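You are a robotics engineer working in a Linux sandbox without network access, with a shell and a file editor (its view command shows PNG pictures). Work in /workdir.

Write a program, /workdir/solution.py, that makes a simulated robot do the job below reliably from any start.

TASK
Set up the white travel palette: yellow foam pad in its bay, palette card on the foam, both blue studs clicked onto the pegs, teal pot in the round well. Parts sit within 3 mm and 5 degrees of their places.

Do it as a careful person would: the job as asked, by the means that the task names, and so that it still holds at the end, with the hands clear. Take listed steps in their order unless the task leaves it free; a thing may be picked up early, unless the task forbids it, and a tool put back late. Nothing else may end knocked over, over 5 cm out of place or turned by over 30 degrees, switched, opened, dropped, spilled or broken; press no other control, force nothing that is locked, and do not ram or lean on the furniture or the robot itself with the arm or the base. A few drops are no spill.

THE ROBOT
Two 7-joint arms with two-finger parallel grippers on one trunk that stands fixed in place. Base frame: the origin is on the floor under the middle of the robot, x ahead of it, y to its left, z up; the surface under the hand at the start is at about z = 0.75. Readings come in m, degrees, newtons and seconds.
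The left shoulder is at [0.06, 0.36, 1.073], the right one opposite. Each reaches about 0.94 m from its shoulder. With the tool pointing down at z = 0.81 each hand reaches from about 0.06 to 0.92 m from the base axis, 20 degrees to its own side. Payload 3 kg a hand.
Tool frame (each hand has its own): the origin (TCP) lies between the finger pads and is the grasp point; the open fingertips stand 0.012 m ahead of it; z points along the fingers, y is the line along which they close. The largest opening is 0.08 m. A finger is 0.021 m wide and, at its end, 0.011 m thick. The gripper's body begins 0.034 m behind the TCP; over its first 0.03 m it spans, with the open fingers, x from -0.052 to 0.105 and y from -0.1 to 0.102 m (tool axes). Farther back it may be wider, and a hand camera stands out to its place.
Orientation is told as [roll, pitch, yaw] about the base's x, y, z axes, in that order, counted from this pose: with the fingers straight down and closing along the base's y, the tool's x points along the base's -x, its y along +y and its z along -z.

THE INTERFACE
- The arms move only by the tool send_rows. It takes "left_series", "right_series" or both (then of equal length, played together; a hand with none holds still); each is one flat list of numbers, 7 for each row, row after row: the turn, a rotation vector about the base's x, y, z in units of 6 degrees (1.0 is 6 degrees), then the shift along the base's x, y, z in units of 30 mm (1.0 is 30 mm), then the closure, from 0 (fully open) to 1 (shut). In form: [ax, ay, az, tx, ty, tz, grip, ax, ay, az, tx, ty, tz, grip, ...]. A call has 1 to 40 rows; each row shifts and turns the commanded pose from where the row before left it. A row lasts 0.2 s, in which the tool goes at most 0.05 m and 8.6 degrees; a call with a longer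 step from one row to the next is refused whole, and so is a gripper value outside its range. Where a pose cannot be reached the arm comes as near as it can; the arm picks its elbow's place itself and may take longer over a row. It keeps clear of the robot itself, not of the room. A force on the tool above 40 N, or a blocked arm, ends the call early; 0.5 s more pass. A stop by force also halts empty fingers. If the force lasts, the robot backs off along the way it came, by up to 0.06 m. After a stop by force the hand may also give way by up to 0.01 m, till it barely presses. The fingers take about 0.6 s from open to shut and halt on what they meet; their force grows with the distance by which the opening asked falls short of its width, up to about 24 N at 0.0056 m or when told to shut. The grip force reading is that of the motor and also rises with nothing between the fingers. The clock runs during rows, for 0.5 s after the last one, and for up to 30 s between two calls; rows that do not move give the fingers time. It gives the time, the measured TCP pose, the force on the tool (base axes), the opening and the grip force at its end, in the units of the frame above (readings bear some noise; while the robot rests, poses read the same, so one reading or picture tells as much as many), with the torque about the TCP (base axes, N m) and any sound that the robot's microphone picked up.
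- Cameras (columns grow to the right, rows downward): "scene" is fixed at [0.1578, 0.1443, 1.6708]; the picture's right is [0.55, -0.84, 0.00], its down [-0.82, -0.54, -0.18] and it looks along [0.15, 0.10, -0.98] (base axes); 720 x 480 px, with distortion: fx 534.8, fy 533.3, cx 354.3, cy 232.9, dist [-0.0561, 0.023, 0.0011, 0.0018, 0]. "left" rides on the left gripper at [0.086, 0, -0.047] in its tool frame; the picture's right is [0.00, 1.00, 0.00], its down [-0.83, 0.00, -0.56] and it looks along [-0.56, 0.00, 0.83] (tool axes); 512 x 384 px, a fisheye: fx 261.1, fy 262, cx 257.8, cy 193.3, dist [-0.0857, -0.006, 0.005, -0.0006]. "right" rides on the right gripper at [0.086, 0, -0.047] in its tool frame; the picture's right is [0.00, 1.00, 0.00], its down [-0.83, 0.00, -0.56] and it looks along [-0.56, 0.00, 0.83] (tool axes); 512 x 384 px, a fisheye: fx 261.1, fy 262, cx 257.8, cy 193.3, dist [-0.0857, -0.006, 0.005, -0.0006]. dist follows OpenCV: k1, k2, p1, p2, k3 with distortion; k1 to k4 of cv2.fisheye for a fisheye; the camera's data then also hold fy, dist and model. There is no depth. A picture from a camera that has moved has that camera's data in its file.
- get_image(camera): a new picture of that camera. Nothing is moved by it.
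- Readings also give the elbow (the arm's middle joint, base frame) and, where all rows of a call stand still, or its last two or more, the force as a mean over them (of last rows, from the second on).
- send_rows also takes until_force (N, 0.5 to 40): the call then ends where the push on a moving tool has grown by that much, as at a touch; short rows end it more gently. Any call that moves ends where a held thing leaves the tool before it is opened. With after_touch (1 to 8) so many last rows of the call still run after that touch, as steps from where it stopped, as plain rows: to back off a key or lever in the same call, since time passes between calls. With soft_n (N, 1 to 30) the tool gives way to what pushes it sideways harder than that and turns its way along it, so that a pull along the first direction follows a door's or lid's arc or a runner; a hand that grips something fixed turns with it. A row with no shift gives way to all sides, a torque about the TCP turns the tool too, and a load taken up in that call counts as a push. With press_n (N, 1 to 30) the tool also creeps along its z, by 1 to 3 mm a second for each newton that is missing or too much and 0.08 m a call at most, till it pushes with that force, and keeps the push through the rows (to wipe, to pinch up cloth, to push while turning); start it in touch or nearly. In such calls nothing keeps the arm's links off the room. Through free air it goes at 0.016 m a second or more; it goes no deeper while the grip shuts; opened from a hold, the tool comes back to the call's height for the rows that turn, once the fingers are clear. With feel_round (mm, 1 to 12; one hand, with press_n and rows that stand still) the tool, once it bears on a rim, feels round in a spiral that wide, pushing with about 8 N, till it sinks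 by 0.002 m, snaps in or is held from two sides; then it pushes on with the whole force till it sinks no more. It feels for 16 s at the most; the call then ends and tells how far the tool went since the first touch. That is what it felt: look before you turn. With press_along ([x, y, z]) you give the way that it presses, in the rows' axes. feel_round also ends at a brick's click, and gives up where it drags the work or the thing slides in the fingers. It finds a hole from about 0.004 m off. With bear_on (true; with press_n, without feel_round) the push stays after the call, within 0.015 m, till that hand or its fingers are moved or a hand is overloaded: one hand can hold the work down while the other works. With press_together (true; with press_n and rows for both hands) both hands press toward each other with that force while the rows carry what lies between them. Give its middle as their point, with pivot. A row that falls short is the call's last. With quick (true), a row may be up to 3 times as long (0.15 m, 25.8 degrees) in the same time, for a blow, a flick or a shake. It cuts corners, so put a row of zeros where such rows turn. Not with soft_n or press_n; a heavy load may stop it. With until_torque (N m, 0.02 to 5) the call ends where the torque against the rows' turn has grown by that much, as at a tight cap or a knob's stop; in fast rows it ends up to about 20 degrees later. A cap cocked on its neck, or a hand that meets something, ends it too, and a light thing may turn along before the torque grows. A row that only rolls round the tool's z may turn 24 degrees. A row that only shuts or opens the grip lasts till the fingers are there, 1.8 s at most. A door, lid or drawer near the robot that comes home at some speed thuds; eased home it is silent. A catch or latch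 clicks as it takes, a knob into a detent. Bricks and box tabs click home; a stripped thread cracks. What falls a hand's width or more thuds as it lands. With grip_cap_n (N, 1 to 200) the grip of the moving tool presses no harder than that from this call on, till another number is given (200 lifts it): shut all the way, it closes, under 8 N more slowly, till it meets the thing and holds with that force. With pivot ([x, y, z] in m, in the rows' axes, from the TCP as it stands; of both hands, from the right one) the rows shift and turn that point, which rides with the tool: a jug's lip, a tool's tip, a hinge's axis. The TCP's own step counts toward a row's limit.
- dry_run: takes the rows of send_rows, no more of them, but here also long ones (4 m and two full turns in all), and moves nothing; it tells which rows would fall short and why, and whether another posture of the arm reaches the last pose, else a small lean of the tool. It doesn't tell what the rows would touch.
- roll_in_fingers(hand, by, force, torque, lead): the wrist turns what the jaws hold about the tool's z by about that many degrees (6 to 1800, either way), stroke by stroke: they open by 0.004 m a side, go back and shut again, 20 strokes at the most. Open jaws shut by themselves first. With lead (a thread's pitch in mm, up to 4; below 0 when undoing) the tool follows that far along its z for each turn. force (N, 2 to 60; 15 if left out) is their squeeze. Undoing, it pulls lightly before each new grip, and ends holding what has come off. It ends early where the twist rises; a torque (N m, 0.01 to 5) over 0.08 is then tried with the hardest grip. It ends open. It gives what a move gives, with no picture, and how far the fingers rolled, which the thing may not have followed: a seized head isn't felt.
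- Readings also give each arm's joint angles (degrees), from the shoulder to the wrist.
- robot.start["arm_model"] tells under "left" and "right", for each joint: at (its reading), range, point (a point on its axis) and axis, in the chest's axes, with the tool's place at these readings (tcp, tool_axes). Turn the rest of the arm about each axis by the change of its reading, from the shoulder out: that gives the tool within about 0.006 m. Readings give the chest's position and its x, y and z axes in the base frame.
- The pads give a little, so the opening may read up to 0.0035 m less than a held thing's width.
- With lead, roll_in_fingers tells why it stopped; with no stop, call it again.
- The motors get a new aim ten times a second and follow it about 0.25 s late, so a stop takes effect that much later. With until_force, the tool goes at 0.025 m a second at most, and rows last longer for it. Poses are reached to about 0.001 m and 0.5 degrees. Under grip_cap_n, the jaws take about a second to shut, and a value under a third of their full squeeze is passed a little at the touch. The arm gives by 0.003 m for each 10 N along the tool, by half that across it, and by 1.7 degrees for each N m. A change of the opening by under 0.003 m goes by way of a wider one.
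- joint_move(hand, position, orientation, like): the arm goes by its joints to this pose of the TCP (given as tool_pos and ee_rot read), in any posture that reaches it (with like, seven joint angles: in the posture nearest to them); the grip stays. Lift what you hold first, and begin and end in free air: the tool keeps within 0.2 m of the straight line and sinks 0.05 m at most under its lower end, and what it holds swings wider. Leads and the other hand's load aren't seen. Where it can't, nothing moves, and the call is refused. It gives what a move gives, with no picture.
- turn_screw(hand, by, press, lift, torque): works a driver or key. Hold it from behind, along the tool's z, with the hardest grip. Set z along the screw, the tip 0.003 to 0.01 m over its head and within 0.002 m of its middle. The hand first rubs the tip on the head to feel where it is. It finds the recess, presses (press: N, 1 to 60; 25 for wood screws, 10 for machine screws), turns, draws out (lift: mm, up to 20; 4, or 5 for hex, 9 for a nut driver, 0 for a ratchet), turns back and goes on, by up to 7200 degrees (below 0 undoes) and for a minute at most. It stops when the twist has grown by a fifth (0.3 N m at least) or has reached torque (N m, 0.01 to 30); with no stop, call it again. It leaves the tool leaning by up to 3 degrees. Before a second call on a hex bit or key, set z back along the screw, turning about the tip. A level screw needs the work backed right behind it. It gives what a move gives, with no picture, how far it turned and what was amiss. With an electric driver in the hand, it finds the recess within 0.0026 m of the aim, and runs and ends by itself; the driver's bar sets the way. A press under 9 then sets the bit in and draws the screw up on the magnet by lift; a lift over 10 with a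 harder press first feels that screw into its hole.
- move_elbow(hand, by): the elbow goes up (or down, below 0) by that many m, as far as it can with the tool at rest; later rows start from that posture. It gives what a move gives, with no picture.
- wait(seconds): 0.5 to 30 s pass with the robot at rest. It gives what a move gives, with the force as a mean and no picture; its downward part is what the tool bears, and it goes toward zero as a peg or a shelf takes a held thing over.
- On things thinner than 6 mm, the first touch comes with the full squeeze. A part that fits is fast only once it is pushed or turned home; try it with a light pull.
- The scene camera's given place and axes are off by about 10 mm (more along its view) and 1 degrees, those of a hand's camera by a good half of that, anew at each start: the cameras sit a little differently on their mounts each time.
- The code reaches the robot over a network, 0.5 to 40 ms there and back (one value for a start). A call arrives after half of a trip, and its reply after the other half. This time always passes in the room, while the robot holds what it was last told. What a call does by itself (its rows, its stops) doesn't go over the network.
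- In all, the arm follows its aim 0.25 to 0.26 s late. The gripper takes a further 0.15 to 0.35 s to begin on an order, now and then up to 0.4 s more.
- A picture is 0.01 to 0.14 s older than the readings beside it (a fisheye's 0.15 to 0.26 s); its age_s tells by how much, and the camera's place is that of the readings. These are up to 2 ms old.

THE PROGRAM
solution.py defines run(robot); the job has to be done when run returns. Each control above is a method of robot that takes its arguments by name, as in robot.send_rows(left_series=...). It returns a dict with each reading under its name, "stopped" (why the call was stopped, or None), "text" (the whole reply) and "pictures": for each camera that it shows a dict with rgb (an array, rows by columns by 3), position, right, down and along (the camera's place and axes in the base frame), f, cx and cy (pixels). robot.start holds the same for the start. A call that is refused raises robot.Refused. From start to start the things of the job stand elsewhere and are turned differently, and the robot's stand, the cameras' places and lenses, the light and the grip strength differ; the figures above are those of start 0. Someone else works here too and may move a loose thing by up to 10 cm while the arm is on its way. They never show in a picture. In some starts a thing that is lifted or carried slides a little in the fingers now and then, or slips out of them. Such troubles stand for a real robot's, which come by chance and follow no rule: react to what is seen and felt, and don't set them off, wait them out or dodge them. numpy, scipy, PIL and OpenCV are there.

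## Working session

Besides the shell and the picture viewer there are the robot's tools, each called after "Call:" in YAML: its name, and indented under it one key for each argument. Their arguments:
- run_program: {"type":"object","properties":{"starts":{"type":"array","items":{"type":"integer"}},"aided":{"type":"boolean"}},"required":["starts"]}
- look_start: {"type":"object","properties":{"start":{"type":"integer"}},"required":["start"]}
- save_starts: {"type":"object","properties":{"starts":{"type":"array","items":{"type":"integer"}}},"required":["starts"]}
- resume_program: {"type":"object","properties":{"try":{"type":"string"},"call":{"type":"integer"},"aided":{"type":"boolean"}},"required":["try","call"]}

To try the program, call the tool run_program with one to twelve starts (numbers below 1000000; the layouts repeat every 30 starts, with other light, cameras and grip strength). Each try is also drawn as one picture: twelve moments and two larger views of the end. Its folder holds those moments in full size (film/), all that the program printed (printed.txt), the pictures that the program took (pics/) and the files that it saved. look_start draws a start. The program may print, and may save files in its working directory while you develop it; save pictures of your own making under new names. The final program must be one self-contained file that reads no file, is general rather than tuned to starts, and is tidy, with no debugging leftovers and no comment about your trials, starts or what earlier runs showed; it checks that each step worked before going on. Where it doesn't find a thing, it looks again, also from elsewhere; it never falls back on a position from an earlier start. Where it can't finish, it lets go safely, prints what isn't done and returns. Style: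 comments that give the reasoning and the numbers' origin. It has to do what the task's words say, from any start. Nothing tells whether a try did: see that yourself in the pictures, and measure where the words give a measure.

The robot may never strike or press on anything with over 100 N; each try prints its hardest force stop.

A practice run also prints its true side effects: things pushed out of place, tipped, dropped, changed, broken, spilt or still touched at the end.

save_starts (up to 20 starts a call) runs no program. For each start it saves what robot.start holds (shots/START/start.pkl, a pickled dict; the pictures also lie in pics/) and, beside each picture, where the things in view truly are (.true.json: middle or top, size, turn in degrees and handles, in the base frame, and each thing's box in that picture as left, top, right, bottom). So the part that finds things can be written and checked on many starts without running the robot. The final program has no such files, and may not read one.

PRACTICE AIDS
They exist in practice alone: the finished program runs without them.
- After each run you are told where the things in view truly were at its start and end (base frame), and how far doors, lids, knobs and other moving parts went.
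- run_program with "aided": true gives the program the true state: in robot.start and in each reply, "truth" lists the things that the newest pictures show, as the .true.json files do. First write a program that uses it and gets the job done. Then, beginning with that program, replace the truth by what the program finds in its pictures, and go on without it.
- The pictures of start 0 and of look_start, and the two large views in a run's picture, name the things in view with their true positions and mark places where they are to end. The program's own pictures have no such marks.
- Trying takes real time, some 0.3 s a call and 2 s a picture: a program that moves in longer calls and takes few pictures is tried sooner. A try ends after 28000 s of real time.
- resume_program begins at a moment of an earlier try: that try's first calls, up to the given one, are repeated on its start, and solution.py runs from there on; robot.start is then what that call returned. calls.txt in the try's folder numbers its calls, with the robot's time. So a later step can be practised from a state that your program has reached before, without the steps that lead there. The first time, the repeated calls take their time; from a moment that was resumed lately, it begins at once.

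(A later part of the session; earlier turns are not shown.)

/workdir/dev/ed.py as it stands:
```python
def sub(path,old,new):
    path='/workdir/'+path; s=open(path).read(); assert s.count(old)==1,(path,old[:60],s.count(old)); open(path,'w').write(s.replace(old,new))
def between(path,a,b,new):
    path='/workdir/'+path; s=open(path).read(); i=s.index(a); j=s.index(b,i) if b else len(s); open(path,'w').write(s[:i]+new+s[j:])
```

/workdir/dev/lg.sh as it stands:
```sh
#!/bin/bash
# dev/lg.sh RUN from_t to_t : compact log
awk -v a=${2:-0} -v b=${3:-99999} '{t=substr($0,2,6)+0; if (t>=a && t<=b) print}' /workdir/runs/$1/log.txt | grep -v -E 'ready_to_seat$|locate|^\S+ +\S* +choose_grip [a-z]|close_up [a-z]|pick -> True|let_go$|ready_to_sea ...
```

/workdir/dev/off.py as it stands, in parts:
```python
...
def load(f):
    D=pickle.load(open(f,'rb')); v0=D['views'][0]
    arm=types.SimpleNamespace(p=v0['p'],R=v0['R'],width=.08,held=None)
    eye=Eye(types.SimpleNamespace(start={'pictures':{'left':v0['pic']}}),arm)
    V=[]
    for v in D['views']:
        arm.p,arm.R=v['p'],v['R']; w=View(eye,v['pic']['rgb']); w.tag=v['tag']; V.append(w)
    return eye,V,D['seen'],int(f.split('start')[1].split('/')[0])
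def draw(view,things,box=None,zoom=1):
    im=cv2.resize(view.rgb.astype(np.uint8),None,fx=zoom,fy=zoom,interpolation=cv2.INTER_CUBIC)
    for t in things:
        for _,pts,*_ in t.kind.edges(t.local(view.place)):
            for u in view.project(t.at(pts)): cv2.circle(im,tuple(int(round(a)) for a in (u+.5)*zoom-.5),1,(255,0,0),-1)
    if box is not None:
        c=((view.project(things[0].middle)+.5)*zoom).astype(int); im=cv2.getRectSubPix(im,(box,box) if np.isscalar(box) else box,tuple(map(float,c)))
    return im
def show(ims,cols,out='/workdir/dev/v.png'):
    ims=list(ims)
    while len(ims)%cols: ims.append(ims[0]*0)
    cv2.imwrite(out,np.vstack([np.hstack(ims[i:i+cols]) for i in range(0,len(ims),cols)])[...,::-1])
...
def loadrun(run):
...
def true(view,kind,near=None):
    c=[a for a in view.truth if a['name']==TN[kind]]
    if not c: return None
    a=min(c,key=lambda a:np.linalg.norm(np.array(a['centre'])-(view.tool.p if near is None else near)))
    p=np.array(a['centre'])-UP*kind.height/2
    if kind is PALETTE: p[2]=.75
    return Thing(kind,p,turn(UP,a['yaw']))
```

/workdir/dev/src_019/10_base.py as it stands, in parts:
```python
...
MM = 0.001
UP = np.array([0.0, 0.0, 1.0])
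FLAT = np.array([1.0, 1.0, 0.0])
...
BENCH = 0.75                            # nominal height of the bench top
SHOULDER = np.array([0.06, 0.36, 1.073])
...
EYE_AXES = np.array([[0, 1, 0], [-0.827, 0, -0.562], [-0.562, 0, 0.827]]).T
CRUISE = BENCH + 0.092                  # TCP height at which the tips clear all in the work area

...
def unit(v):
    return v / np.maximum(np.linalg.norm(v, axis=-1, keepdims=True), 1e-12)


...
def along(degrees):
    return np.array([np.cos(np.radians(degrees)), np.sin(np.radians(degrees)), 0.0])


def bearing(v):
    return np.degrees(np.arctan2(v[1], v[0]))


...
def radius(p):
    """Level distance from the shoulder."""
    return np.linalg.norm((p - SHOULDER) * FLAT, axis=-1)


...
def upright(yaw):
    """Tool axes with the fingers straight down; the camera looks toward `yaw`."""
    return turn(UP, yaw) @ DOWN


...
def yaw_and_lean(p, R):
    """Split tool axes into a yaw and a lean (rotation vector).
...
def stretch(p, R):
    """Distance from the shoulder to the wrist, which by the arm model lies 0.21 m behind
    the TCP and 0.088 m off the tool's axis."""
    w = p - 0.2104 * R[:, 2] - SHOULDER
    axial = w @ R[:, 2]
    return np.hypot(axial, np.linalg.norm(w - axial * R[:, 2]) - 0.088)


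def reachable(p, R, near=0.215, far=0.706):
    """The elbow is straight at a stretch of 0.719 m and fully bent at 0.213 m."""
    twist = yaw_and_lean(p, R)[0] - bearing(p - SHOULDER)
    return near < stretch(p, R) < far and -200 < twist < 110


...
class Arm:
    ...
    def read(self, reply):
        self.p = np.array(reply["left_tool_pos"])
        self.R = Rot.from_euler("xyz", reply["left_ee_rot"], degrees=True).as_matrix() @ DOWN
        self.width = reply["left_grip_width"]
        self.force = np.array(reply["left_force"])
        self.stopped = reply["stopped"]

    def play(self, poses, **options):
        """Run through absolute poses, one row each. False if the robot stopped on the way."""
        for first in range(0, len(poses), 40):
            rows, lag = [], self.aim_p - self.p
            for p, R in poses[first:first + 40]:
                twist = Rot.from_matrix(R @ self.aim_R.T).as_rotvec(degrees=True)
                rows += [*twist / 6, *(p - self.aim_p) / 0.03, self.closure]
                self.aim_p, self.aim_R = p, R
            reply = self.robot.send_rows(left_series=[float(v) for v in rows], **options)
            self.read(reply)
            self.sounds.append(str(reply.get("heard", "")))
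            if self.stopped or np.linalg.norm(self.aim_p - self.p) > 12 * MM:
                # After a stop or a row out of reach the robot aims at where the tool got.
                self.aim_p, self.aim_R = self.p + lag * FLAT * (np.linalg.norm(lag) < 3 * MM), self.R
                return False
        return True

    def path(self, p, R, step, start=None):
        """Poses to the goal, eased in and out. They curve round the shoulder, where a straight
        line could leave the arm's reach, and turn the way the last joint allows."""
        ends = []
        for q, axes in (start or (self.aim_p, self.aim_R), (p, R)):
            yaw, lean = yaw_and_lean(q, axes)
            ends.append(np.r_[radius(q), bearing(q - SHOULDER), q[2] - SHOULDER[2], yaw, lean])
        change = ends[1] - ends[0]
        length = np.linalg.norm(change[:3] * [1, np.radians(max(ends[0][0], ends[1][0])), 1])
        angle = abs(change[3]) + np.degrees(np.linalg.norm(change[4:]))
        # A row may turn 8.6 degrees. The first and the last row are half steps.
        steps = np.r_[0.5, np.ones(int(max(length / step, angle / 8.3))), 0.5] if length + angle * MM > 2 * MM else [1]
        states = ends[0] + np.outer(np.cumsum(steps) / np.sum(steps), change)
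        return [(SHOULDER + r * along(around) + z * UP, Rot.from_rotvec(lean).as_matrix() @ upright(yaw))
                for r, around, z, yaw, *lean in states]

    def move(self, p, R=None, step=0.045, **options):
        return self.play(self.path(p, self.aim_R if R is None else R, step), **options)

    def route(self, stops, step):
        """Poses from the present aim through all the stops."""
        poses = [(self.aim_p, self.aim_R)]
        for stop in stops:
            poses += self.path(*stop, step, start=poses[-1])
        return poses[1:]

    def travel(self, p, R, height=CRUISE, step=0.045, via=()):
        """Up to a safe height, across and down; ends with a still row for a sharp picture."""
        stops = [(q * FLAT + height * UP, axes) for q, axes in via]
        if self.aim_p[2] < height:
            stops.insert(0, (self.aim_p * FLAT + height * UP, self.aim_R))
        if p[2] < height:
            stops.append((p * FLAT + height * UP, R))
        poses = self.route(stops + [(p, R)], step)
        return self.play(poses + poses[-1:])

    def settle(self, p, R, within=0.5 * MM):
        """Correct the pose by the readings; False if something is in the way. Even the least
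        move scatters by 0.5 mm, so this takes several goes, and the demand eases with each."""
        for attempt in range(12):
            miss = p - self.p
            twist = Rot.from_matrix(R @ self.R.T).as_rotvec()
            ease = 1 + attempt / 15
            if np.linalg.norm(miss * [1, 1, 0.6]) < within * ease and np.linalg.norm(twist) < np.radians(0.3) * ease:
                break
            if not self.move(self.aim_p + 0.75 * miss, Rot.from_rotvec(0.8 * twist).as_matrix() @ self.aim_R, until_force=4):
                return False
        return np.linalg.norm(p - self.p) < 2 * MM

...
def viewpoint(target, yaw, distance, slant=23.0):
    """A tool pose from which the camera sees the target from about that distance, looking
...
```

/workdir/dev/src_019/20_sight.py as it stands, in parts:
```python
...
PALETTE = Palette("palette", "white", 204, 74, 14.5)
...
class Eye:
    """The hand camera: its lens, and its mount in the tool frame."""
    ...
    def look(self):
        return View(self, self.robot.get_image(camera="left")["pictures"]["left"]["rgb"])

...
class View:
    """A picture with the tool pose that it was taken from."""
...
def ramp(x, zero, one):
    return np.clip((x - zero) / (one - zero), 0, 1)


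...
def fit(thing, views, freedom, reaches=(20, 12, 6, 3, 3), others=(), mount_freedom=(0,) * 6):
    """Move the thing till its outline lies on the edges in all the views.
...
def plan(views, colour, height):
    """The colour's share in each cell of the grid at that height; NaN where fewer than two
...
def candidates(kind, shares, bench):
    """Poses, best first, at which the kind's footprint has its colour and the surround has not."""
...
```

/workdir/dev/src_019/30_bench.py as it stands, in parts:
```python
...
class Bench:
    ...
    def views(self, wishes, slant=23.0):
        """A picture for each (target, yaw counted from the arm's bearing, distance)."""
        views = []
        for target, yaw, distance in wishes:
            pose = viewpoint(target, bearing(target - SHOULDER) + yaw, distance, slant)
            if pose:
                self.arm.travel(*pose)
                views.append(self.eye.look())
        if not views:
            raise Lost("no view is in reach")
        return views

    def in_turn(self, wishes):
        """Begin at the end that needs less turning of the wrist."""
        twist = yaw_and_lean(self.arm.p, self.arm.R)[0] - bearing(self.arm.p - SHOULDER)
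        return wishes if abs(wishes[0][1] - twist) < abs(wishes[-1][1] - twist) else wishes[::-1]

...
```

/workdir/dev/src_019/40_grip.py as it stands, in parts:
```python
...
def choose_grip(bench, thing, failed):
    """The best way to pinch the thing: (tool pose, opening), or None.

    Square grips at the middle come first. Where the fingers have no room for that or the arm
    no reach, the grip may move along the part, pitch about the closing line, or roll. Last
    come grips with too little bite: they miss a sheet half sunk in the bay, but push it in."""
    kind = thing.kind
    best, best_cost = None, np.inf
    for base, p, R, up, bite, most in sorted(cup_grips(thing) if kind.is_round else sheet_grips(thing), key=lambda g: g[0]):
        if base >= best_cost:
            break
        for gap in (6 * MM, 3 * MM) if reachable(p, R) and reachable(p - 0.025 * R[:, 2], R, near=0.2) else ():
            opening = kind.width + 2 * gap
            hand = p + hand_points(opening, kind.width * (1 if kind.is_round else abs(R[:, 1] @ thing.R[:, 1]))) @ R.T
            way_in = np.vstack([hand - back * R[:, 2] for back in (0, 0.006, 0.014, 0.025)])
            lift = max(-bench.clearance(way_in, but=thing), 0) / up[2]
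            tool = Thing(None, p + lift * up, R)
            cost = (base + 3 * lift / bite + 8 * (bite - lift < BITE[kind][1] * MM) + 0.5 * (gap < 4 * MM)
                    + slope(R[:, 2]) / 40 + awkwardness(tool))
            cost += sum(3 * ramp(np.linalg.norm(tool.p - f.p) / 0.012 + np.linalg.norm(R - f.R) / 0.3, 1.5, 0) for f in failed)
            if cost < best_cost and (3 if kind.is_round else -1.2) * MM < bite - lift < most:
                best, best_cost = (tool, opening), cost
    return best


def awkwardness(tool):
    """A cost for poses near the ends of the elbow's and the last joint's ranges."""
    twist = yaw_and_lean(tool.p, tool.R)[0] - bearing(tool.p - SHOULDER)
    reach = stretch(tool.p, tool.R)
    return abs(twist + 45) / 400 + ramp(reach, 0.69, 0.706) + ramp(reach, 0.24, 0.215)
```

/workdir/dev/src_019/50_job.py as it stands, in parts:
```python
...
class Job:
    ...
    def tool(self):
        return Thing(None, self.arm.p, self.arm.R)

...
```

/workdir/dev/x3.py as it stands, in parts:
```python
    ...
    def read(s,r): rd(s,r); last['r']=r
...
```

```bash
cd /workdir && cat dev/x2.py; cat runs/021_start*/res.txt | cut -c1-200; grep -n "def drag" -r dev/src_016 dev/*.py | head
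```

```text
def experiment(robot):
    park_right_arm(robot); job=Job(robot); b,arm=job.bench,job.arm; b.calibrate()
    out=open('res.txt','w')
    def P(*a): print(*a,file=out,flush=True)
    todo=[(2.4,10),(1.2,10),(1.2,6),(2.4,6),(2.4,10),(1.2,10),(1.2,6),(2.4,6),(3.6,10),(0.6,6),(0,6),(0,10),(0,6),(0,10),(0,10)]
    for rnd in range(4):
        if not todo: break
        thing=b.close_up(b.parts(CARD)[0]); g=choose_grip(b,thing,[])
        if g is None: P('no grip'); break
        grip,opening=g; P('card',_d(thing),'|',_d(grip),'roll',round(np.degrees(np.arcsin(grip.R[2,1])),1),'pitch',round(np.degrees(np.arcsin(grip.R[2,0])),1))
        arm.jaws(opening); arm.travel(grip.at(-0.025*UP),grip.R)
        while todo:
            d,cap=todo.pop(0)
            try: job.reach_down(thing,grip,opening)
            except Lost: P('lost'); break
            z0=arm.p[2]
            if d: arm.play([(arm.aim_p-d*MM*UP,arm.aim_R)]*3)
            f1=arm.force.copy(); z1=arm.p[2]
            arm.jaws(0,grip_cap_n=cap); w=arm.width; f2=arm.force.copy(); z2=arm.p[2]; st=arm.stopped
            arm.move(arm.aim_p+(d+1)*MM*UP); w2=arm.width
            P(f'd{d} cap{cap} z0 {z0*1000:.1f} z1 {z1*1000:.1f} f1 {f1[2]:.1f} -> w{w*1000:.1f} z{z2*1000:.1f} f{f2[2]:.1f} up w{w2*1000:.1f}',str(st)[:60] if st else '')
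            arm.jaws(opening,grip_cap_n=200); arm.move(arm.aim_p-0.005*arm.aim_R[:,2])
            if w2<0.049: break
        job.let_go()
card card[740.  292.9 750.6] y88.1 p-0.1 r-0.1 m0.99 ERR[ 0.  -0.1  0.9] 0.1 | tool[739.8 284.9 762.2] yaw -92 lean 0.0 st 0.604 roll -0.0 pitch 0.0
d2.4 cap10 z0 762.0 z1 761.9 f1 4.7 -> w53.3 z761.9 f4.6 up w53.3 
d1.2 cap10 z0 761.9 z1 761.9 f1 3.0 -> w53.4 z761.9 f1.7 up w53.4 
d1.2 cap6 z0 762.0 z1 762.0 f1 2.3 -> w53.7 z762.0 f3.3 up w53.7 
d2.4 cap6 z0 761.8 z1 761.8 f1 4.1 -> w63.4 z761.9 f1.0 up w49.4 stopped in row 1 (left hand): the force on the tool passed i
d2.4 cap10 z0 762.2 z1 762.2 f1 3.1 -> w53.2 z762.2 f4.7 up w53.2 
d1.2 cap10 z0 762.2 z1 762.2 f1 2.8 -> w57.4 z762.2 f0.6 up w48.4 stopped in row 1 (left hand): the force on the tool passed i
card card[739.6 293.  750.4] y88.3 p-0.1 r-0.1 m0.99 ERR[-0.4  0.   0.7] 0.3 | tool[739.4 285.1 762.2] yaw -92 lean 0.0 st 0.604 roll -0.0 pitch -0.0
d1.2 cap6 z0 762.1 z1 762.0 f1 2.2 -> w53.8 z762.0 f3.7 up w53.8 
d2.4 cap6 z0 761.9 z1 761.9 f1 6.7 -> w53.6 z761.9 f5.4 up w53.6 
d3.6 cap10 z0 762.3 z1 762.3 f1 5.2 -> w53.3 z762.3 f5.4 up w53.3 
d0.6 cap6 z0 761.9 z1 762.0 f1 -0.2 -> w54.4 z761.9 f-0.5 up w53.6 stopped in row 1 (left hand): the held thing left the tool; 
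d0 cap6 z0 762.3 z1 762.3 f1 0.5 -> w53.6 z762.0 f1.1 up w53.6 
d0 cap10 z0 762.2 z1 762.2 f1 0.2 -> w53.4 z762.2 f-0.1 up w53.4 
d0 cap6 z0 761.9 z1 761.9 f1 0.0 -> w3.2 z762.4 f2.7 up w0.0 
card card[741.7 291.7 750.8] y88.4 p-0.0 r0.1 m1.00 ERR[-0.3 -0.3  1.1] 0.4 | tool[741.6 287.7 762.2] yaw -92 lean 0.0 st 0.606 roll -0.0 pitch -0.0
d0 cap10 z0 761.9 z1 761.9 f1 1.8 -> w53.2 z761.9 f0.1 up w53.2 
d0 cap10 z0 762.0 z1 762.0 f1 1.3 -> w53.5 z762.1 f0.2 up w53.5 
card card[799.3 392.8 757.5] y111.1 p1.1 r14.6 m0.99 ERR[ 0.4 -0.2 -0.2] 0.1 | tool[799.5 392.8 762.1] yaw -69 lean 0.0 st 0.660 roll 0.0 pitch -0.0
lost
card card[799.2 392.5 757.9] y111.1 p1.0 r14.8 m0.99 ERR[ 0.3 -0.5  0.2] 0.1 | tool[799.4 392.5 762.1] yaw -69 lean 0.0 st 0.660 roll -0.0 pitch 0.0
lost
card card[799.1 393.4 757.9] y111.3 p0.7 r14.5 m0.94 ERR[-0.9  0.4  0.1] 0.3 | tool[799.2 393.4 762.1] yaw -69 lean 0.0 st 0.660 roll 0.0 pitch 0.0
lost
card card[799.4 392.7 758.5] y111.2 p1.5 r14.5 m0.97 ERR[ 0.5 -0.3  0.8] 0.2 | tool[799.6 392.6 762.4] yaw -69 lean 1.5 st 0.662 roll 0.0 pitch 1.5
lost
card card[833.4 365.2 758.6] y87.5 p1.9 r-14.2 m1.00 ERR[0.3 0.2 0.9] 0.5 | tool[833.6 377.  764. ] yaw -93 lean 2.2 st 0.686 roll 2.2 pitch 0.0
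d2.4 cap10 z0 764.9 z1 764.6 f1 4.3 -> w51.4 z764.9 f5.3 up w46.3 
card card[825.7 366.  757.8] y91.4 p1.4 r-13.5 m1.00 ERR[-0.4  0.   0.1] 0.4 | tool[823.7 381.7 770.1] yaw -90 lean 20.0 st 0.663 roll 7.5 pitch -18.5
d1.2 cap10 z0 769.6 z1 769.5 f1 3.2 -> w53.0 z769.2 f3.9 up w53.0 
d1.2 cap6 z0 769.9 z1 769.7 f1 2.7 -> w53.1 z769.2 f2.5 up w53.2 
d2.4 cap6 z0 769.7 z1 769.6 f1 3.9 -> w53.0 z769.0 f2.6 up w53.0 
d2.4 cap10 z0 769.9 z1 769.7 f1 3.7 -> w53.0 z769.4 f3.7 up w53.0 
d1.2 cap10 z0 769.7 z1 769.6 f1 2.5 -> w37.2 z771.4 f7.1 up w30.1 
card card[815.1 364.  757.6] y90.3 p1.3 r-11.3 m1.00 ERR[ 0.1 -0.   0.9] 0.3 | tool[812.7 371.7 769.9] yaw -90 lean 11.3 st 0.636 roll 11.3 pitch 0.0
d1.2 cap6 z0 770.0 z1 769.9 f1 2.4 -> w0.2 z771.6 f6.3 up w0.2 
card card[659.6 365.1 763.3] y2.4 p8.0 r11.2 m1.00 ERR[-0.4  0.  -0.4] -0.6 | tool[658.3 362.9 773.6] yaw 3 lean 13.9 st 0.496 roll 11.2 pitch -8.0
d2.4 cap10 z0 773.3 z1 771.4 f1 2.5 -> w53.4 z770.7 f-0.9 up w53.4 
d1.2 cap10 z0 774.2 z1 772.6 f1 -0.6 -> w53.6 z772.6 f1.0 up w53.6 
d1.2 cap6 z0 773.4 z1 772.6 f1 -0.5 -> w53.6 z772.8 f-0.8 up w53.6 
d2.4 cap6 z0 773.1 z1 771.3 f1 0.6 -> w53.5 z770.8 f-0.7 up w53.5 
d2.4 cap10 z0 773.6 z1 771.4 f1 2.1 -> w53.5 z770.2 f0.5 up w53.5 
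d1.2 cap10 z0 774.2 z1 772.5 f1 -1.6 -> w53.7 z772.4 f0.1 up w53.5 
d1.2 cap6 z0 774.1 z1 772.5 f1 0.2 -> w53.3 z772.5 f0.0 up w53.3 
d2.4 cap6 z0 773.8 z1 772.0 f1 0.0 -> w53.4 z772.0 f-0.1 up w53.4 
d3.6 cap10 z0 773.6 z1 771.3 f1 3.6 -> w53.5 z770.4 f2.3 up w53.5 
d0.6 cap6 z0 773.3 z1 772.3 f1 -0.4 -> w53.6 z772.4 f-0.2 up w53.6 
d0 cap6 z0 774.0 z1 774.0 f1 -0.6 -> w53.6 z774.0 f-0.5 up w53.6 
d0 cap10 z0 773.2 z1 773.2 f1 0.1 -> w53.5 z773.3 f-0.3 up w53.5 
d0 cap6 z0 773.4 z1 773.4 f1 -0.2 -> w53.3 z773.4 f0.3 up w53.3 
d0 cap10 z0 773.1 z1 773.1 f1 1.4 -> w53.4 z773.2 f0.1 up w53.4 
d0 cap10 z0 772.8 z1 772.8 f1 0.6 -> w53.6 z773.2 f0.5 up w53.6 
```

```bash
cd /workdir && dev/lg.sh 021_start127 60 200 | head -50; echo; dev/lg.sh 021_start136 60 900 | grep -v -E 'picture|settle|jaws|fit ' | head -60
```

```text
[71.2] pictures 11 .. 13
[71.2] close_up -> card[799.3 392.8 757.5] y111.1 p1.1 r14.6 m0.99 ERR[0.4 -0.2 -0.2] 0.1
[71.2] choose_grip -> (tool[799.5 392.8 762.1] yaw -69 lean 0.0 st 0.660, 66.0)
[87.4] reach_down card[799.3 392.8 757.5] y111.1 p1.1 r14.6 m0.99 ERR[0.4 -0.2 -0.2] 0.1 tool[799.5 392.8 762.1] yaw -69 lean 0.0 st 0.660 66.0
[89.3] * touch [799.1 393.8 775.8] [0.4 0.1 0.5] w 65.7
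[89.3] !! Lost in reach_down 
[102.9] pictures 14 .. 16
[102.9] close_up -> card[799.2 392.5 757.9] y111.1 p1.0 r14.8 m0.99 ERR[0.3 -0.5 0.2] 0.1
[102.9] choose_grip -> (tool[799.4 392.5 762.1] yaw -69 lean 0.0 st 0.660, 66.0)
[115.0] reach_down card[799.2 392.5 757.9] y111.1 p1.0 r14.8 m0.99 ERR[0.3 -0.5 0.2] 0.1 tool[799.4 392.5 762.1] yaw -69 lean 0.0 st 0.660 66.0
[117.1] * touch [799.1 391.5 775.7] [0.4 0.2 0.2] w 65.9
[117.1] !! Lost in reach_down 
[131.2] pictures 17 .. 19
[131.2] close_up -> card[799.1 393.4 757.9] y111.3 p0.7 r14.5 m0.94 ERR[-0.9 0.4 0.1] 0.3
[131.2] choose_grip -> (tool[799.2 393.4 762.1] yaw -69 lean 0.0 st 0.660, 66.0)
[143.5] reach_down card[799.1 393.4 757.9] y111.3 p0.7 r14.5 m0.94 ERR[-0.9 0.4 0.1] 0.3 tool[799.2 393.4 762.1] yaw -69 lean 0.0 st 0.660 66.0
[145.6] * touch [798.8 392.8 776.2] [-0.7 -0.4 0.7] w 65.7
[145.6] !! Lost in reach_down 
[159.2] pictures 20 .. 22
[159.2] close_up -> card[799.4 392.7 758.5] y111.2 p1.5 r14.5 m0.97 ERR[0.5 -0.3 0.8] 0.2
[159.2] choose_grip -> (tool[799.6 392.6 762.4] yaw -69 lean 1.5 st 0.662, 66.0)
[169.3] reach_down card[799.4 392.7 758.5] y111.2 p1.5 r14.5 m0.97 ERR[0.5 -0.3 0.8] 0.2 tool[799.6 392.6 762.4] yaw -69 lean 1.5 st 0.662 66.0
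[171.5] * touch [800.2 392.7 776. ] [0. -0.3 0.1] w 65.7
[171.5] !! Lost in reach_down 

[69.5] close_up -> card[833.4 365.2 758.6] y87.5 p1.9 r-14.2 m1.00 ERR[0.3 0.2 0.9] 0.5
[69.5] choose_grip -> (tool[833.6 377. 764. ] yaw -93 lean 2.2 st 0.686, 66.0)
[91.1] reach_down card[833.4 365.2 758.6] y87.5 p1.9 r-14.2 m1.00 ERR[0.3 0.2 0.9] 0.5 tool[833.6 377. 764. ] yaw -93 lean 2.2 st 0.686 66.0
[99.0] * touch [833.9 377.1 764.9] [-0.3 0.1 0.8] w 65.7
[103.5] * stopped in row 2 (left hand): the held thing left the tool; the comman [833.8 377.1 765.4] [0.4 -0.1 1.5] w 46.3
[119.5] close_up -> card[825.7 366. 757.8] y91.4 p1.4 r-13.5 m1.00 ERR[-0.4 0. 0.1] 0.4
[119.5] choose_grip -> (tool[823.7 381.7 770.1] yaw -90 lean 20.0 st 0.663, 60.0)
[156.4] reach_down card[825.7 366. 757.8] y91.4 p1.4 r-13.5 m1.00 ERR[-0.4 0. 0.1] 0.4 tool[823.7 381.7 770.1] yaw -90 lean 20.0 st 0.663 60.0
[161.7] * touch [824.4 381.3 769.6] [0.2 0.3 1.2] w 60.0
[167.2] reach_down card[825.7 366. 757.8] y91.4 p1.4 r-13.5 m1.00 ERR[-0.4 0. 0.1] 0.4 tool[823.7 381.7 770.1] yaw -90 lean 20.0 st 0.663 60.0
[170.9] * touch [823.4 380.4 769.9] [0.2 0.3 0.5] w 60.1
[176.9] reach_down card[825.7 366. 757.8] y91.4 p1.4 r-13.5 m1.00 ERR[-0.4 0. 0.1] 0.4 tool[823.7 381.7 770.1] yaw -90 lean 20.0 st 0.663 60.0
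[179.2] * touch [823.5 380.9 769.7] [0.3 -0.1 -0.1] w 60.3
[185.5] reach_down card[825.7 366. 757.8] y91.4 p1.4 r-13.5 m1.00 ERR[-0.4 0. 0.1] 0.4 tool[823.7 381.7 770.1] yaw -90 lean 20.0 st 0.663 60.0
[187.9] * touch [823.8 381.7 769.9] [0.2 -0.3 -0.4] w 60.1
[193.6] reach_down card[825.7 366. 757.8] y91.4 p1.4 r-13.5 m1.00 ERR[-0.4 0. 0.1] 0.4 tool[823.7 381.7 770.1] yaw -90 lean 20.0 st 0.663 60.0
[197.5] * touch [824.1 382.2 769.7] [0.8 0.1 0. ] w 59.9
[222.6] close_up -> card[815.1 364. 757.6] y90.3 p1.3 r-11.3 m1.00 ERR[0.1 -0. 0.9] 0.3
[222.6] choose_grip -> (tool[812.7 371.7 769.9] yaw -90 lean 11.3 st 0.636, 60.0)
[245.7] reach_down card[815.1 364. 757.6] y90.3 p1.3 r-11.3 m1.00 ERR[0.1 -0. 0.9] 0.3 tool[812.7 371.7 769.9] yaw -90 lean 11.3 st 0.636 60.0
[250.8] * touch [814. 372.1 770. ] [-0.2 0.2 0. ] w 59.7
[276.0] !! Lost in close_up 
```

```bash
cd /workdir && dev/lg.sh 021_start127 0 62 | tail -14; dev/lg.sh 019_start97 0 240 | grep -E 'card|rest|lid|touch' | head -30; cat > dev/a1.py <<'E'
exec(open('/workdir/dev/off.py').read())
V=loadrun('021_start127'); W=loadrun('021_start136')
print(len(V),len(W))
show([v.rgb.astype(np.uint8) for v in V[11:14]+W[-3:]],3)
E
python3 dev/a1.py
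```

```text
[36.0] fit well[684.9 15.8 764.5] y0.0 m0.80
[36.0] survey
[36.0] foam pad[766.2 312.7 764.3] y-176.2 p-0.4 r-1.9 m0.99 ERR[-0.8 -0.4 0.3] -0.2
[36.0] card[799.2 392.8 757.3] y111.1 p1.0 r14.6 m1.00 ERR[0.3 -0.2 -0.4] 0.1
[36.0] stud[830.7 12. 749.9] y0.0 p0.1 r-1.5 m0.89 ERR[-0.3 0.2 -0.1] 0.0
[36.0] stud[690.6 240. 750.9] y-0.0 p-3.6 r-0.6 m0.82 ERR[0.1 0.1 0.9] 0.0
[36.0] pot[786.1 121. 749.9] y-0.1 p2.3 r5.7 m0.79 ERR[0.5 0.6 -0.2] 0.0
[36.0] lid[999.3 313.6 750. ] y90.6 m0.62
[36.0] cutting mat[985. -35. 750.] y91.9 m0.66 ERR[-10. 5. 0.5] 1.9
[36.0] feel [790. 170. 750.] 
[57.2] * touch [790.3 170.8 762.1] [-0.2 -0.3 -0.5] w 24.0
[59.6] feel -> 0.1
[59.6] fit palette[696.6 93.9 750.1] y-98.5 m0.99 ERR[-0.4 -0.1 -3.7] -0.5
[59.6] level 750.1 mount [81.73 -0.07 -53.88] cast [-0.1 0.13]
[43.0] card[799. 393.3 756.4] y111.1 p0.7 r14.4 m1.00 ERR[0.1 0.3 -1.3] 0.1
[43.0] pad rest[714. 347.8 750. ] y-178.6 m0.87
[43.0] lid[998.9 312.8 750. ] y90.6 m0.61
[60.0] * touch [790.5 185.8 762.1] [0. -0.4 -0.1] w 23.8
[127.2] * touch [699.2 117.4 776. ] [-0.9 0.3 -0.2] w 24.7
[130.0] advance card on the foam
[141.3] close_up -> card[799.2 392.8 757.3] y111.3 p-0.0 r15.5 m0.97 ERR[0.3 -0.2 -0.4] 0.3
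[159.7] fit card[799.5 392.6 757.2] y111.3 p0.0 r15.5 m0.99 ERR[0.6 -0.3 -0.5] 0.3
[159.7] reach_down card[799.2 392.8 757.3] y111.3 p-0.0 r15.5 m0.97 ERR[0.3 -0.2 -0.4] 0.3 tool[805.2 377.9 762.1] yaw -69 lean 0.0 st 0.665 66.0
[164.9] * touch [805.2 378. 761.8] [-0.5 1.5 0.3] w 65.7
[202.7] card[806.5 395. 749.8] y111.6 p0.1 r0.2 m0.99 ERR[-0.5 0. 0.1] -0.4
[202.7] pad rest[715.3 347.1 750.1] y0.9 m0.80
[202.7] lid[999.4 314.3 750.1] y91.0 m0.63
[202.7] advance card on the foam
[222.6] close_up -> card[806.4 394.7 750.1] y111.5 m1.00 ERR[-0.6 -0.3 0.4] -0.5
23 23
```

View /workdir/dev/v.png

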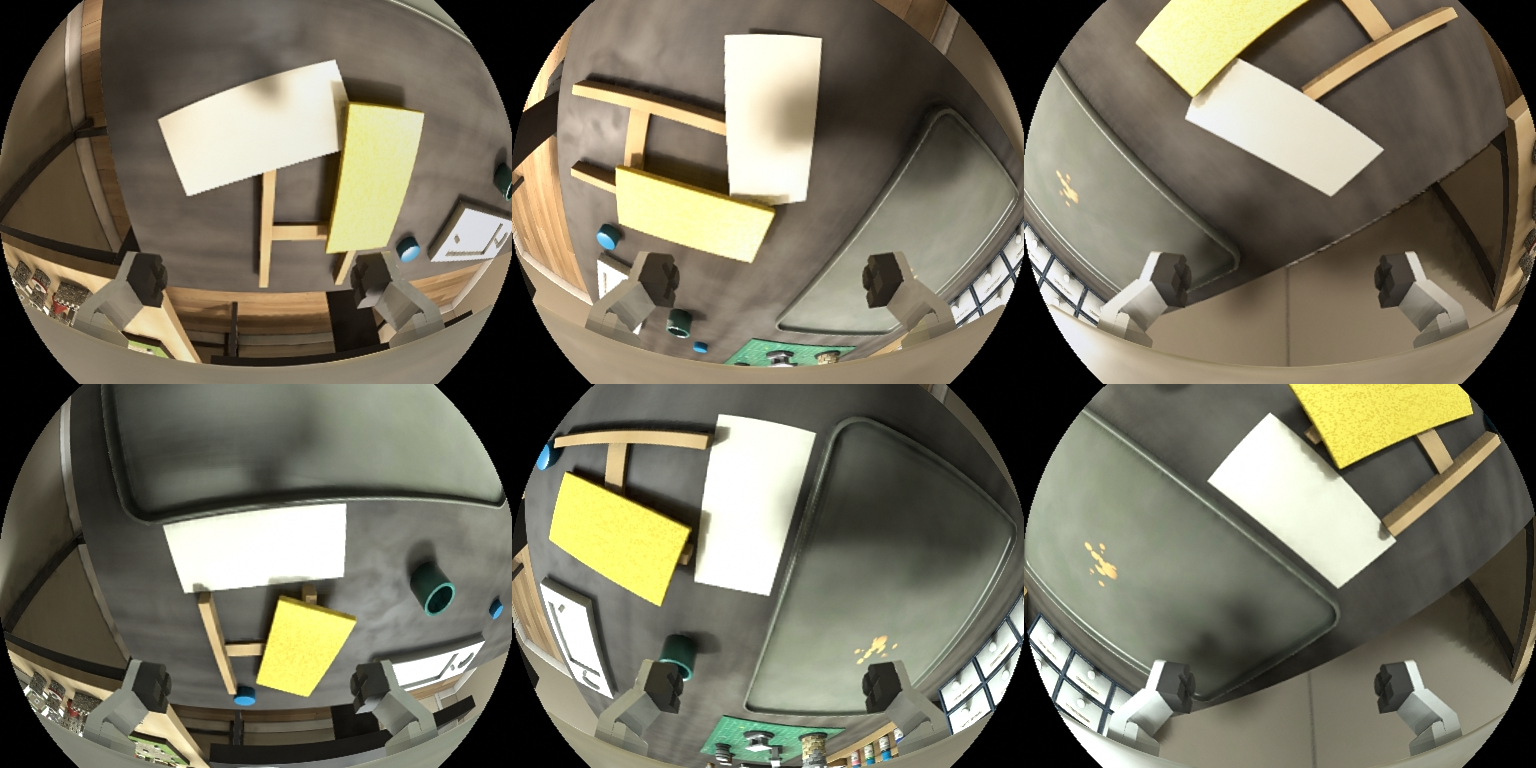

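```bash
cd /workdir
cat > dev/edit1.py <<'E'
exec(open('/workdir/dev/ed.py').read())
B='src/10_base.py'
sub(B,'''def reachable(p, R, near=0.215, far=0.706):
    """The elbow is straight at a stretch of 0.719 m and fully bent at 0.213 m."""
    twist = yaw_and_lean(p, R)[0] - bearing(p - SHOULDER)
    return near < stretch(p, R) < far and -200 < twist < 110
''','''def twist(p, R):
    """About what the last joint reads at this pose."""
    return yaw_and_lean(p, R)[0] - bearing(p - SHOULDER)


def reachable(p, R, near=BENT, far=0.706):
    return near < stretch(p, R) < far and -200 < twist(p, R) < 110


def held_off(p, R, least):
    """The pose, shifted away from the shoulder if its stretch is less than that."""
    for _ in range(3):
        p = p + max(least - stretch(p, R), 0) * unit((p - SHOULDER) * FLAT)
    return p, R
''')
sub(B,'''CRUISE = BENCH''','''# By the arm model the elbow is straight at a stretch (see below) of 0.719 m and fully bent at
# 0.213 m. To come nearer still, down to 0.18 m, the arm swings it aside toward the trunk.
BENT, SWUNG = 0.216, 0.185
CRUISE = BENCH''')
sub(B,'''        self.stopped = reply["stopped"]
''','''        self.swing = reply["left_joint angles"][2]
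        self.stopped = reply["stopped"]
''')
sub(B,'''                twist = Rot.from_matrix(R @ self.aim_R.T).as_rotvec(degrees=True)
                rows += [*twist / 6, *(p - self.aim_p) / 0.03, self.closure]''','''                rotation = Rot.from_matrix(R @ self.aim_R.T).as_rotvec(degrees=True)
                rows += [*rotation / 6, *(p - self.aim_p) / 0.03, self.closure]''')
sub(B,'''            if self.stopped or np.linalg.norm(self.aim_p - self.p) > 12 * MM:''','''            if self.stopped or "out of reach" in reply["text"] or np.linalg.norm(self.aim_p - self.p) > 12 * MM:''')
between(B,'    def path(self','    def move(self','''    def path(self, p, R, step, start=None):
        """Poses to the goal, eased in and out. They curve round the shoulder, where a straight
        line could leave the arm's reach, and turn the way the last joint allows."""
        ends = []
        for q, axes in (start or (self.aim_p, self.aim_R), (p, R)):
            yaw, lean = yaw_and_lean(q, axes)
            ends.append(np.r_[radius(q), bearing(q - SHOULDER), q[2] - SHOULDER[2], yaw, lean, min(stretch(q, axes), BENT)])
        change = ends[1] - ends[0]
        length = np.linalg.norm(change[:3] * [1, np.radians(max(ends[0][0], ends[1][0])), 1])
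        angle = abs(change[3]) + np.degrees(np.linalg.norm(change[4:7]))
        # A row may turn 8.6 degrees. The first and the last row are half steps.
        steps = np.r_[0.5, np.ones(int(max(length / step, angle / 8.3))), 0.5] if length + angle * MM > 2 * MM else [1]
        states = ends[0] + np.outer(np.cumsum(steps) / np.sum(steps), change)
        return [held_off(SHOULDER + r * along(around) + z * UP, Rot.from_rotvec(lean).as_matrix() @ upright(yaw), least)
                for r, around, z, yaw, *lean, least in states]

''')
between(B,'    def travel(self','    def settle(self','''    def travel(self, p, R, height=CRUISE, step=0.04, via=()):
        """Up to a safe height, across and down; ends with a still row for a sharp picture.
        Rising bends the elbow further, so near the shoulder the way goes outward as well."""
        stops = [(self.aim_p, self.aim_R)] * (self.aim_p[2] < height) + list(via) + [(p, R)] * (p[2] < height)
        stops = [held_off(q * FLAT + height * UP, axes, BENT) for q, axes in stops]
        poses = self.route(stops + [(p, R)], step)
        return self.play(poses + poses[-1:])

    def rise(self, height, step=0.04):
        return self.move(*held_off(self.aim_p + height * UP, self.aim_R, min(stretch(self.aim_p, self.aim_R), BENT)), step)

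    def right_elbow(self):
        """An elbow that has swung aside stays there, and then meets the trunk. In free air,
        a move by the joints sets it upright again."""
        if abs(self.swing) > 60:
            around = bearing(self.p - SHOULDER)
            p = SHOULDER + 0.42 * along(around) - 0.1 * UP
            self.travel(p, self.aim_R)
            self.read(self.robot.joint_move(hand="left", position=p.tolist(), orientation=[0.0, 0.0, around - 45],
                                            like=[-around, -10.0, 0.0, 150.0, 0.0, 45.0, -45.0]))
            self.aim_p, self.aim_R = self.p, self.R

''')
sub(B,'''            twist = Rot.from_matrix(R @ self.R.T).as_rotvec()
            ease = 1 + attempt / 15
            if np.linalg.norm(miss * [1, 1, 0.6]) < within * ease and np.linalg.norm(twist) < np.radians(0.3) * ease:
                break
            if not self.move(self.aim_p + 0.75 * miss, Rot.from_rotvec(0.8 * twist).as_matrix() @ self.aim_R, until_force=4):''','''            askew = Rot.from_matrix(R @ self.R.T).as_rotvec()
            ease = 1 + attempt / 15
            if np.linalg.norm(miss * [1, 1, 0.6]) < within * ease and np.linalg.norm(askew) < np.radians(0.3) * ease:
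                break
            if not self.move(self.aim_p + 0.75 * miss, Rot.from_rotvec(0.8 * askew).as_matrix() @ self.aim_R, until_force=4):''')
sub(B,"def move(self, p, R=None, step=0.045, **options):","def move(self, p, R=None, step=0.04, **options):")

C='src/30_bench.py'
sub(C,'''        views = []
        for target, yaw, distance in wishes:
            pose = viewpoint(target, bearing(target - SHOULDER) + yaw, distance, slant)
            if pose:
                self.arm.travel(*pose)
                views.append(self.eye.look())
''','''        arm, views = self.arm, []
        arm.right_elbow()
        for target, yaw, distance in wishes:
            pose = viewpoint(target, bearing(target - SHOULDER) + yaw, distance, slant)
            before = arm.aim_p, arm.aim_R
            if pose and not arm.travel(*pose) and arm.stopped:
                arm.travel(*before)     # something is in the way
            elif pose:
                views.append(self.eye.look())
''')
sub(C,'''        twist = yaw_and_lean(self.arm.p, self.arm.R)[0] - bearing(self.arm.p - SHOULDER)
        return wishes if abs(wishes[0][1] - twist) < abs(wishes[-1][1] - twist) else wishes[::-1]''','''        now = twist(self.arm.p, self.arm.R)
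        return wishes if abs(wishes[0][1] - now) < abs(wishes[-1][1] - now) else wishes[::-1]''')
G='src/40_grip.py'
sub(G,'''    twist = yaw_and_lean(tool.p, tool.R)[0] - bearing(tool.p - SHOULDER)
    reach = stretch(tool.p, tool.R)
    return abs(twist + 45) / 400 + ramp(reach, 0.69, 0.706) + ramp(reach, 0.24, 0.215)''','''    reach = stretch(tool.p, tool.R)
    return abs(twist(tool.p, tool.R) + 45) / 400 + ramp(reach, 0.69, 0.706) + 3 * ramp(reach, 0.24, SWUNG)''')
sub(G,"if reachable(p, R) and reachable(p - 0.025 * R[:, 2], R, near=0.2) else ():","if reachable(p, R, SWUNG) else ():")
E
python3 dev/edit1.py; cat > dev/a3.py <<'E'
exec(open('/workdir/dev/off.py').read())
import os
for d in sorted(glob.glob('/workdir/runs/01[5-9]_start*'))+sorted(glob.glob('/workdir/runs/021*')):
    run=os.path.basename(d)
    D=pickle.load(open(d+'/data.pkl','rb'))['views']; v0=D[0]
    arm=types.SimpleNamespace(p=v0['p'],R=v0['R'],width=.08,held=None)
    eye=Eye(types.SimpleNamespace(start={'pictures':{'left':v0['pic']}}),arm); v=View(eye,v0['pic']['rgb']); v.truth=v0['truth']
    shares=np.fmax(*(plan([v],c,.75+PALETTE.height) for c in ('white','yellow')))
    t=true(v,PALETTE); o=[]
    for g in candidates(PALETTE,shares,.75):
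        f=fit(g,[v],(15,15,15,0,0,8)); o.append(f"{'TRUE' if t and np.linalg.norm(f.p-t.p)<.03 else ''} m{f.match:.2f} e{f.evidence/74:.2f} z{(f.p[2]-.75)*1000:.0f}")
    print(run,t and t.p[:2].round(2),' | '.join(o))
E
python3 dev/a3.py
```

```text
015_start20 [0.59 0.22] TRUE m1.00 e1.00 z-17 |  m0.23 e-0.03 z-4 |  m0.40 e0.20 z-20 |  m0.66 e0.45 z7
015_start36 [0.63 0.16] TRUE m1.00 e1.00 z-19 |  m0.52 e0.30 z15 |  m0.30 e0.06 z10 |  m0.20 e-0.06 z7
015_start39 [0.6  0.21] TRUE m0.99 e0.98 z-13 |  m0.57 e0.40 z-23 |  m0.52 e0.31 z15 |  m0.20 e-0.07 z5
015_start44 [0.64 0.19] TRUE m0.85 e0.80 z-3 |  m0.15 e-0.13 z1 |  m0.26 e0.01 z4 |  m0.46 e0.27 z22
016_start60 [0.34 0.15]  m0.59 e0.40 z6 |  m0.64 e0.51 z-6 |  m0.65 e0.53 z-21 |  m0.27 e0.03 z7
016_start61 [0.69 0.21] TRUE m0.73 e0.64 z4 |  m0.62 e0.34 z25 |  m0.53 e0.32 z30 |  m0.57 e0.41 z26
016_start62 [0.6  0.11] TRUE m0.86 e0.82 z-8 |  m0.58 e0.44 z12 |  m0.56 e0.36 z-3 |  m0.37 e0.15 z-29
016_start63 [0.65 0.11] TRUE m0.91 e0.87 z-6 |  m0.21 e-0.06 z9 |  m0.22 e-0.05 z3 | TRUE m0.88 e0.84 z-5
016_start65 [0.62 0.18] TRUE m0.99 e0.98 z-12 |  m0.39 e0.19 z-23 |  m0.62 e0.45 z18 |  m0.86 e0.73 z21
016_start68 [0.62 0.17] TRUE m0.99 e0.98 z-12 |  m0.63 e0.47 z18 |  m0.21 e-0.05 z16 |  m0.18 e-0.08 z2
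017_start20 [0.59 0.22] TRUE m1.00 e1.00 z-18 |  m0.19 e-0.08 z-3 |  m0.19 e-0.08 z-18 |  m0.64 e0.43 z6
017_start39 [0.6  0.21] TRUE m0.99 e0.98 z-13 |  m0.48 e0.28 z-24 |  m0.52 e0.31 z14 |  m0.20 e-0.06 z6
017_start44 [0.64 0.19] TRUE m0.78 e0.71 z-5 |  m0.16 e-0.12 z8 |  m0.45 e0.27 z21 |  m0.32 e0.10 z-11
017_start68 [0.62 0.17] TRUE m1.00 e1.00 z-12 |  m0.59 e0.41 z17 |  m0.36 e0.15 z-34 |  m0.12 e-0.15 z-7
018_start20 [0.59 0.22] TRUE m1.00 e1.00 z-18 |  m0.42 e0.22 z-18 |  m0.23 e-0.03 z-7 |  m0.66 e0.45 z6
018_start39 [0.6  0.21] TRUE m1.00 e1.00 z-13 |  m0.30 e0.06 z0 |  m0.52 e0.31 z15 |  m0.21 e-0.05 z4
018_start44 [0.64 0.19] TRUE m0.85 e0.80 z-4 |  m0.17 e-0.11 z5 |  m0.28 e0.05 z11 |  m0.45 e0.27 z21
019_start103 [0.66 0.14] TRUE m0.96 e0.95 z-9 |  m0.36 e0.15 z7 | TRUE m0.92 e0.89 z-8 |  m0.26 e0.01 z14
019_start106 [0.64 0.15] TRUE m0.99 e0.98 z-8 |  m0.31 e0.06 z20 |  m0.51 e0.28 z24 |  m0.40 e0.16 z-20
019_start115 [0.58 0.23] TRUE m1.00 e1.00 z-9 |  m0.12 e-0.17 z-8 |  m0.24 e-0.01 z-6 |  m0.53 e0.33 z21
019_start116 [0.63 0.2 ] TRUE m0.69 e0.59 z7 |  m0.53 e0.37 z-57 |  m0.24 e-0.01 z-7 |  m0.26 e0.01 z-15
019_start119 [0.35 0.3 ]  m0.81 e0.62 z-1 |  m0.32 e0.10 z4 |  m0.30 e0.06 z-9 |  m0.40 e0.19 z-21
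019_start90 [0.34 0.15]  m0.59 e0.41 z-2 |  m0.59 e0.40 z9 |  m0.55 e0.41 z-21 |  m0.62 e0.50 z-6
019_start91 [0.69 0.21] TRUE m0.85 e0.80 z8 |  m0.48 e0.25 z13 |  m0.36 e0.11 z17 |  m0.60 e0.41 z35
019_start92 [0.6  0.11] TRUE m0.86 e0.82 z-8 |  m0.61 e0.48 z13 |  m0.56 e0.34 z15 |  m0.45 e0.25 z-24
019_start93 [0.65 0.11] TRUE m1.00 e1.00 z-12 | TRUE m1.00 e1.00 z-12 |  m0.50 e0.30 z4 |  m0.47 e0.30 z4
019_start97 [0.7  0.09] TRUE m0.68 e0.57 z2 |  m0.25 e-0.00 z-11 |  m0.27 e0.02 z-7 |  m0.31 e0.08 z29
021_start122 [0.6  0.11] TRUE m1.00 e1.00 z-6 |  m0.58 e0.44 z12 |  m0.29 e0.05 z-47 |  m0.58 e0.44 z-28
021_start127 [0.7  0.09] TRUE m0.69 e0.59 z-14 |  m0.70 e0.57 z9 |  m0.61 e0.41 z16 |  m0.39 e0.19 z4
021_start136 [0.64 0.15] TRUE m0.95 e0.93 z-13 |  m0.50 e0.28 z20 |  m0.33 e0.08 z24 |  m0.56 e0.35 z20
021_start138 [0.66 0.05] TRUE m0.69 e0.59 z8 |  m0.36 e0.15 z-28 |  m0.22 e-0.03 z9 |  m0.55 e0.37 z7
```

```bash
cd /workdir && cat > dev/a4.py <<'E'
exec(open('/workdir/dev/off.py').read())
ims=[]
for run in ('019_start116','017_start44','019_start97','021_start138','016_start65','021_start127'):
    D=pickle.load(open(f'/workdir/runs/{run}/data.pkl','rb'))['views']; v0=D[0]
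    arm=types.SimpleNamespace(p=v0['p'],R=v0['R'],width=.08,held=None)
    eye=Eye(types.SimpleNamespace(start={'pictures':{'left':v0['pic']}}),arm); v=View(eye,v0['pic']['rgb']); v.truth=v0['truth']
    shares=np.fmax(*(plan([v],c,.75+PALETTE.height) for c in ('white','yellow')))
    F=[fit(g,[v],(15,15,15,0,0,8)) for g in candidates(PALETTE,shares,.75)]
    ims.append(draw(v,[f for f in F if f.match>.6]))
show(ims,3)
E
python3 dev/a4.py
```

```text
(no output)
```

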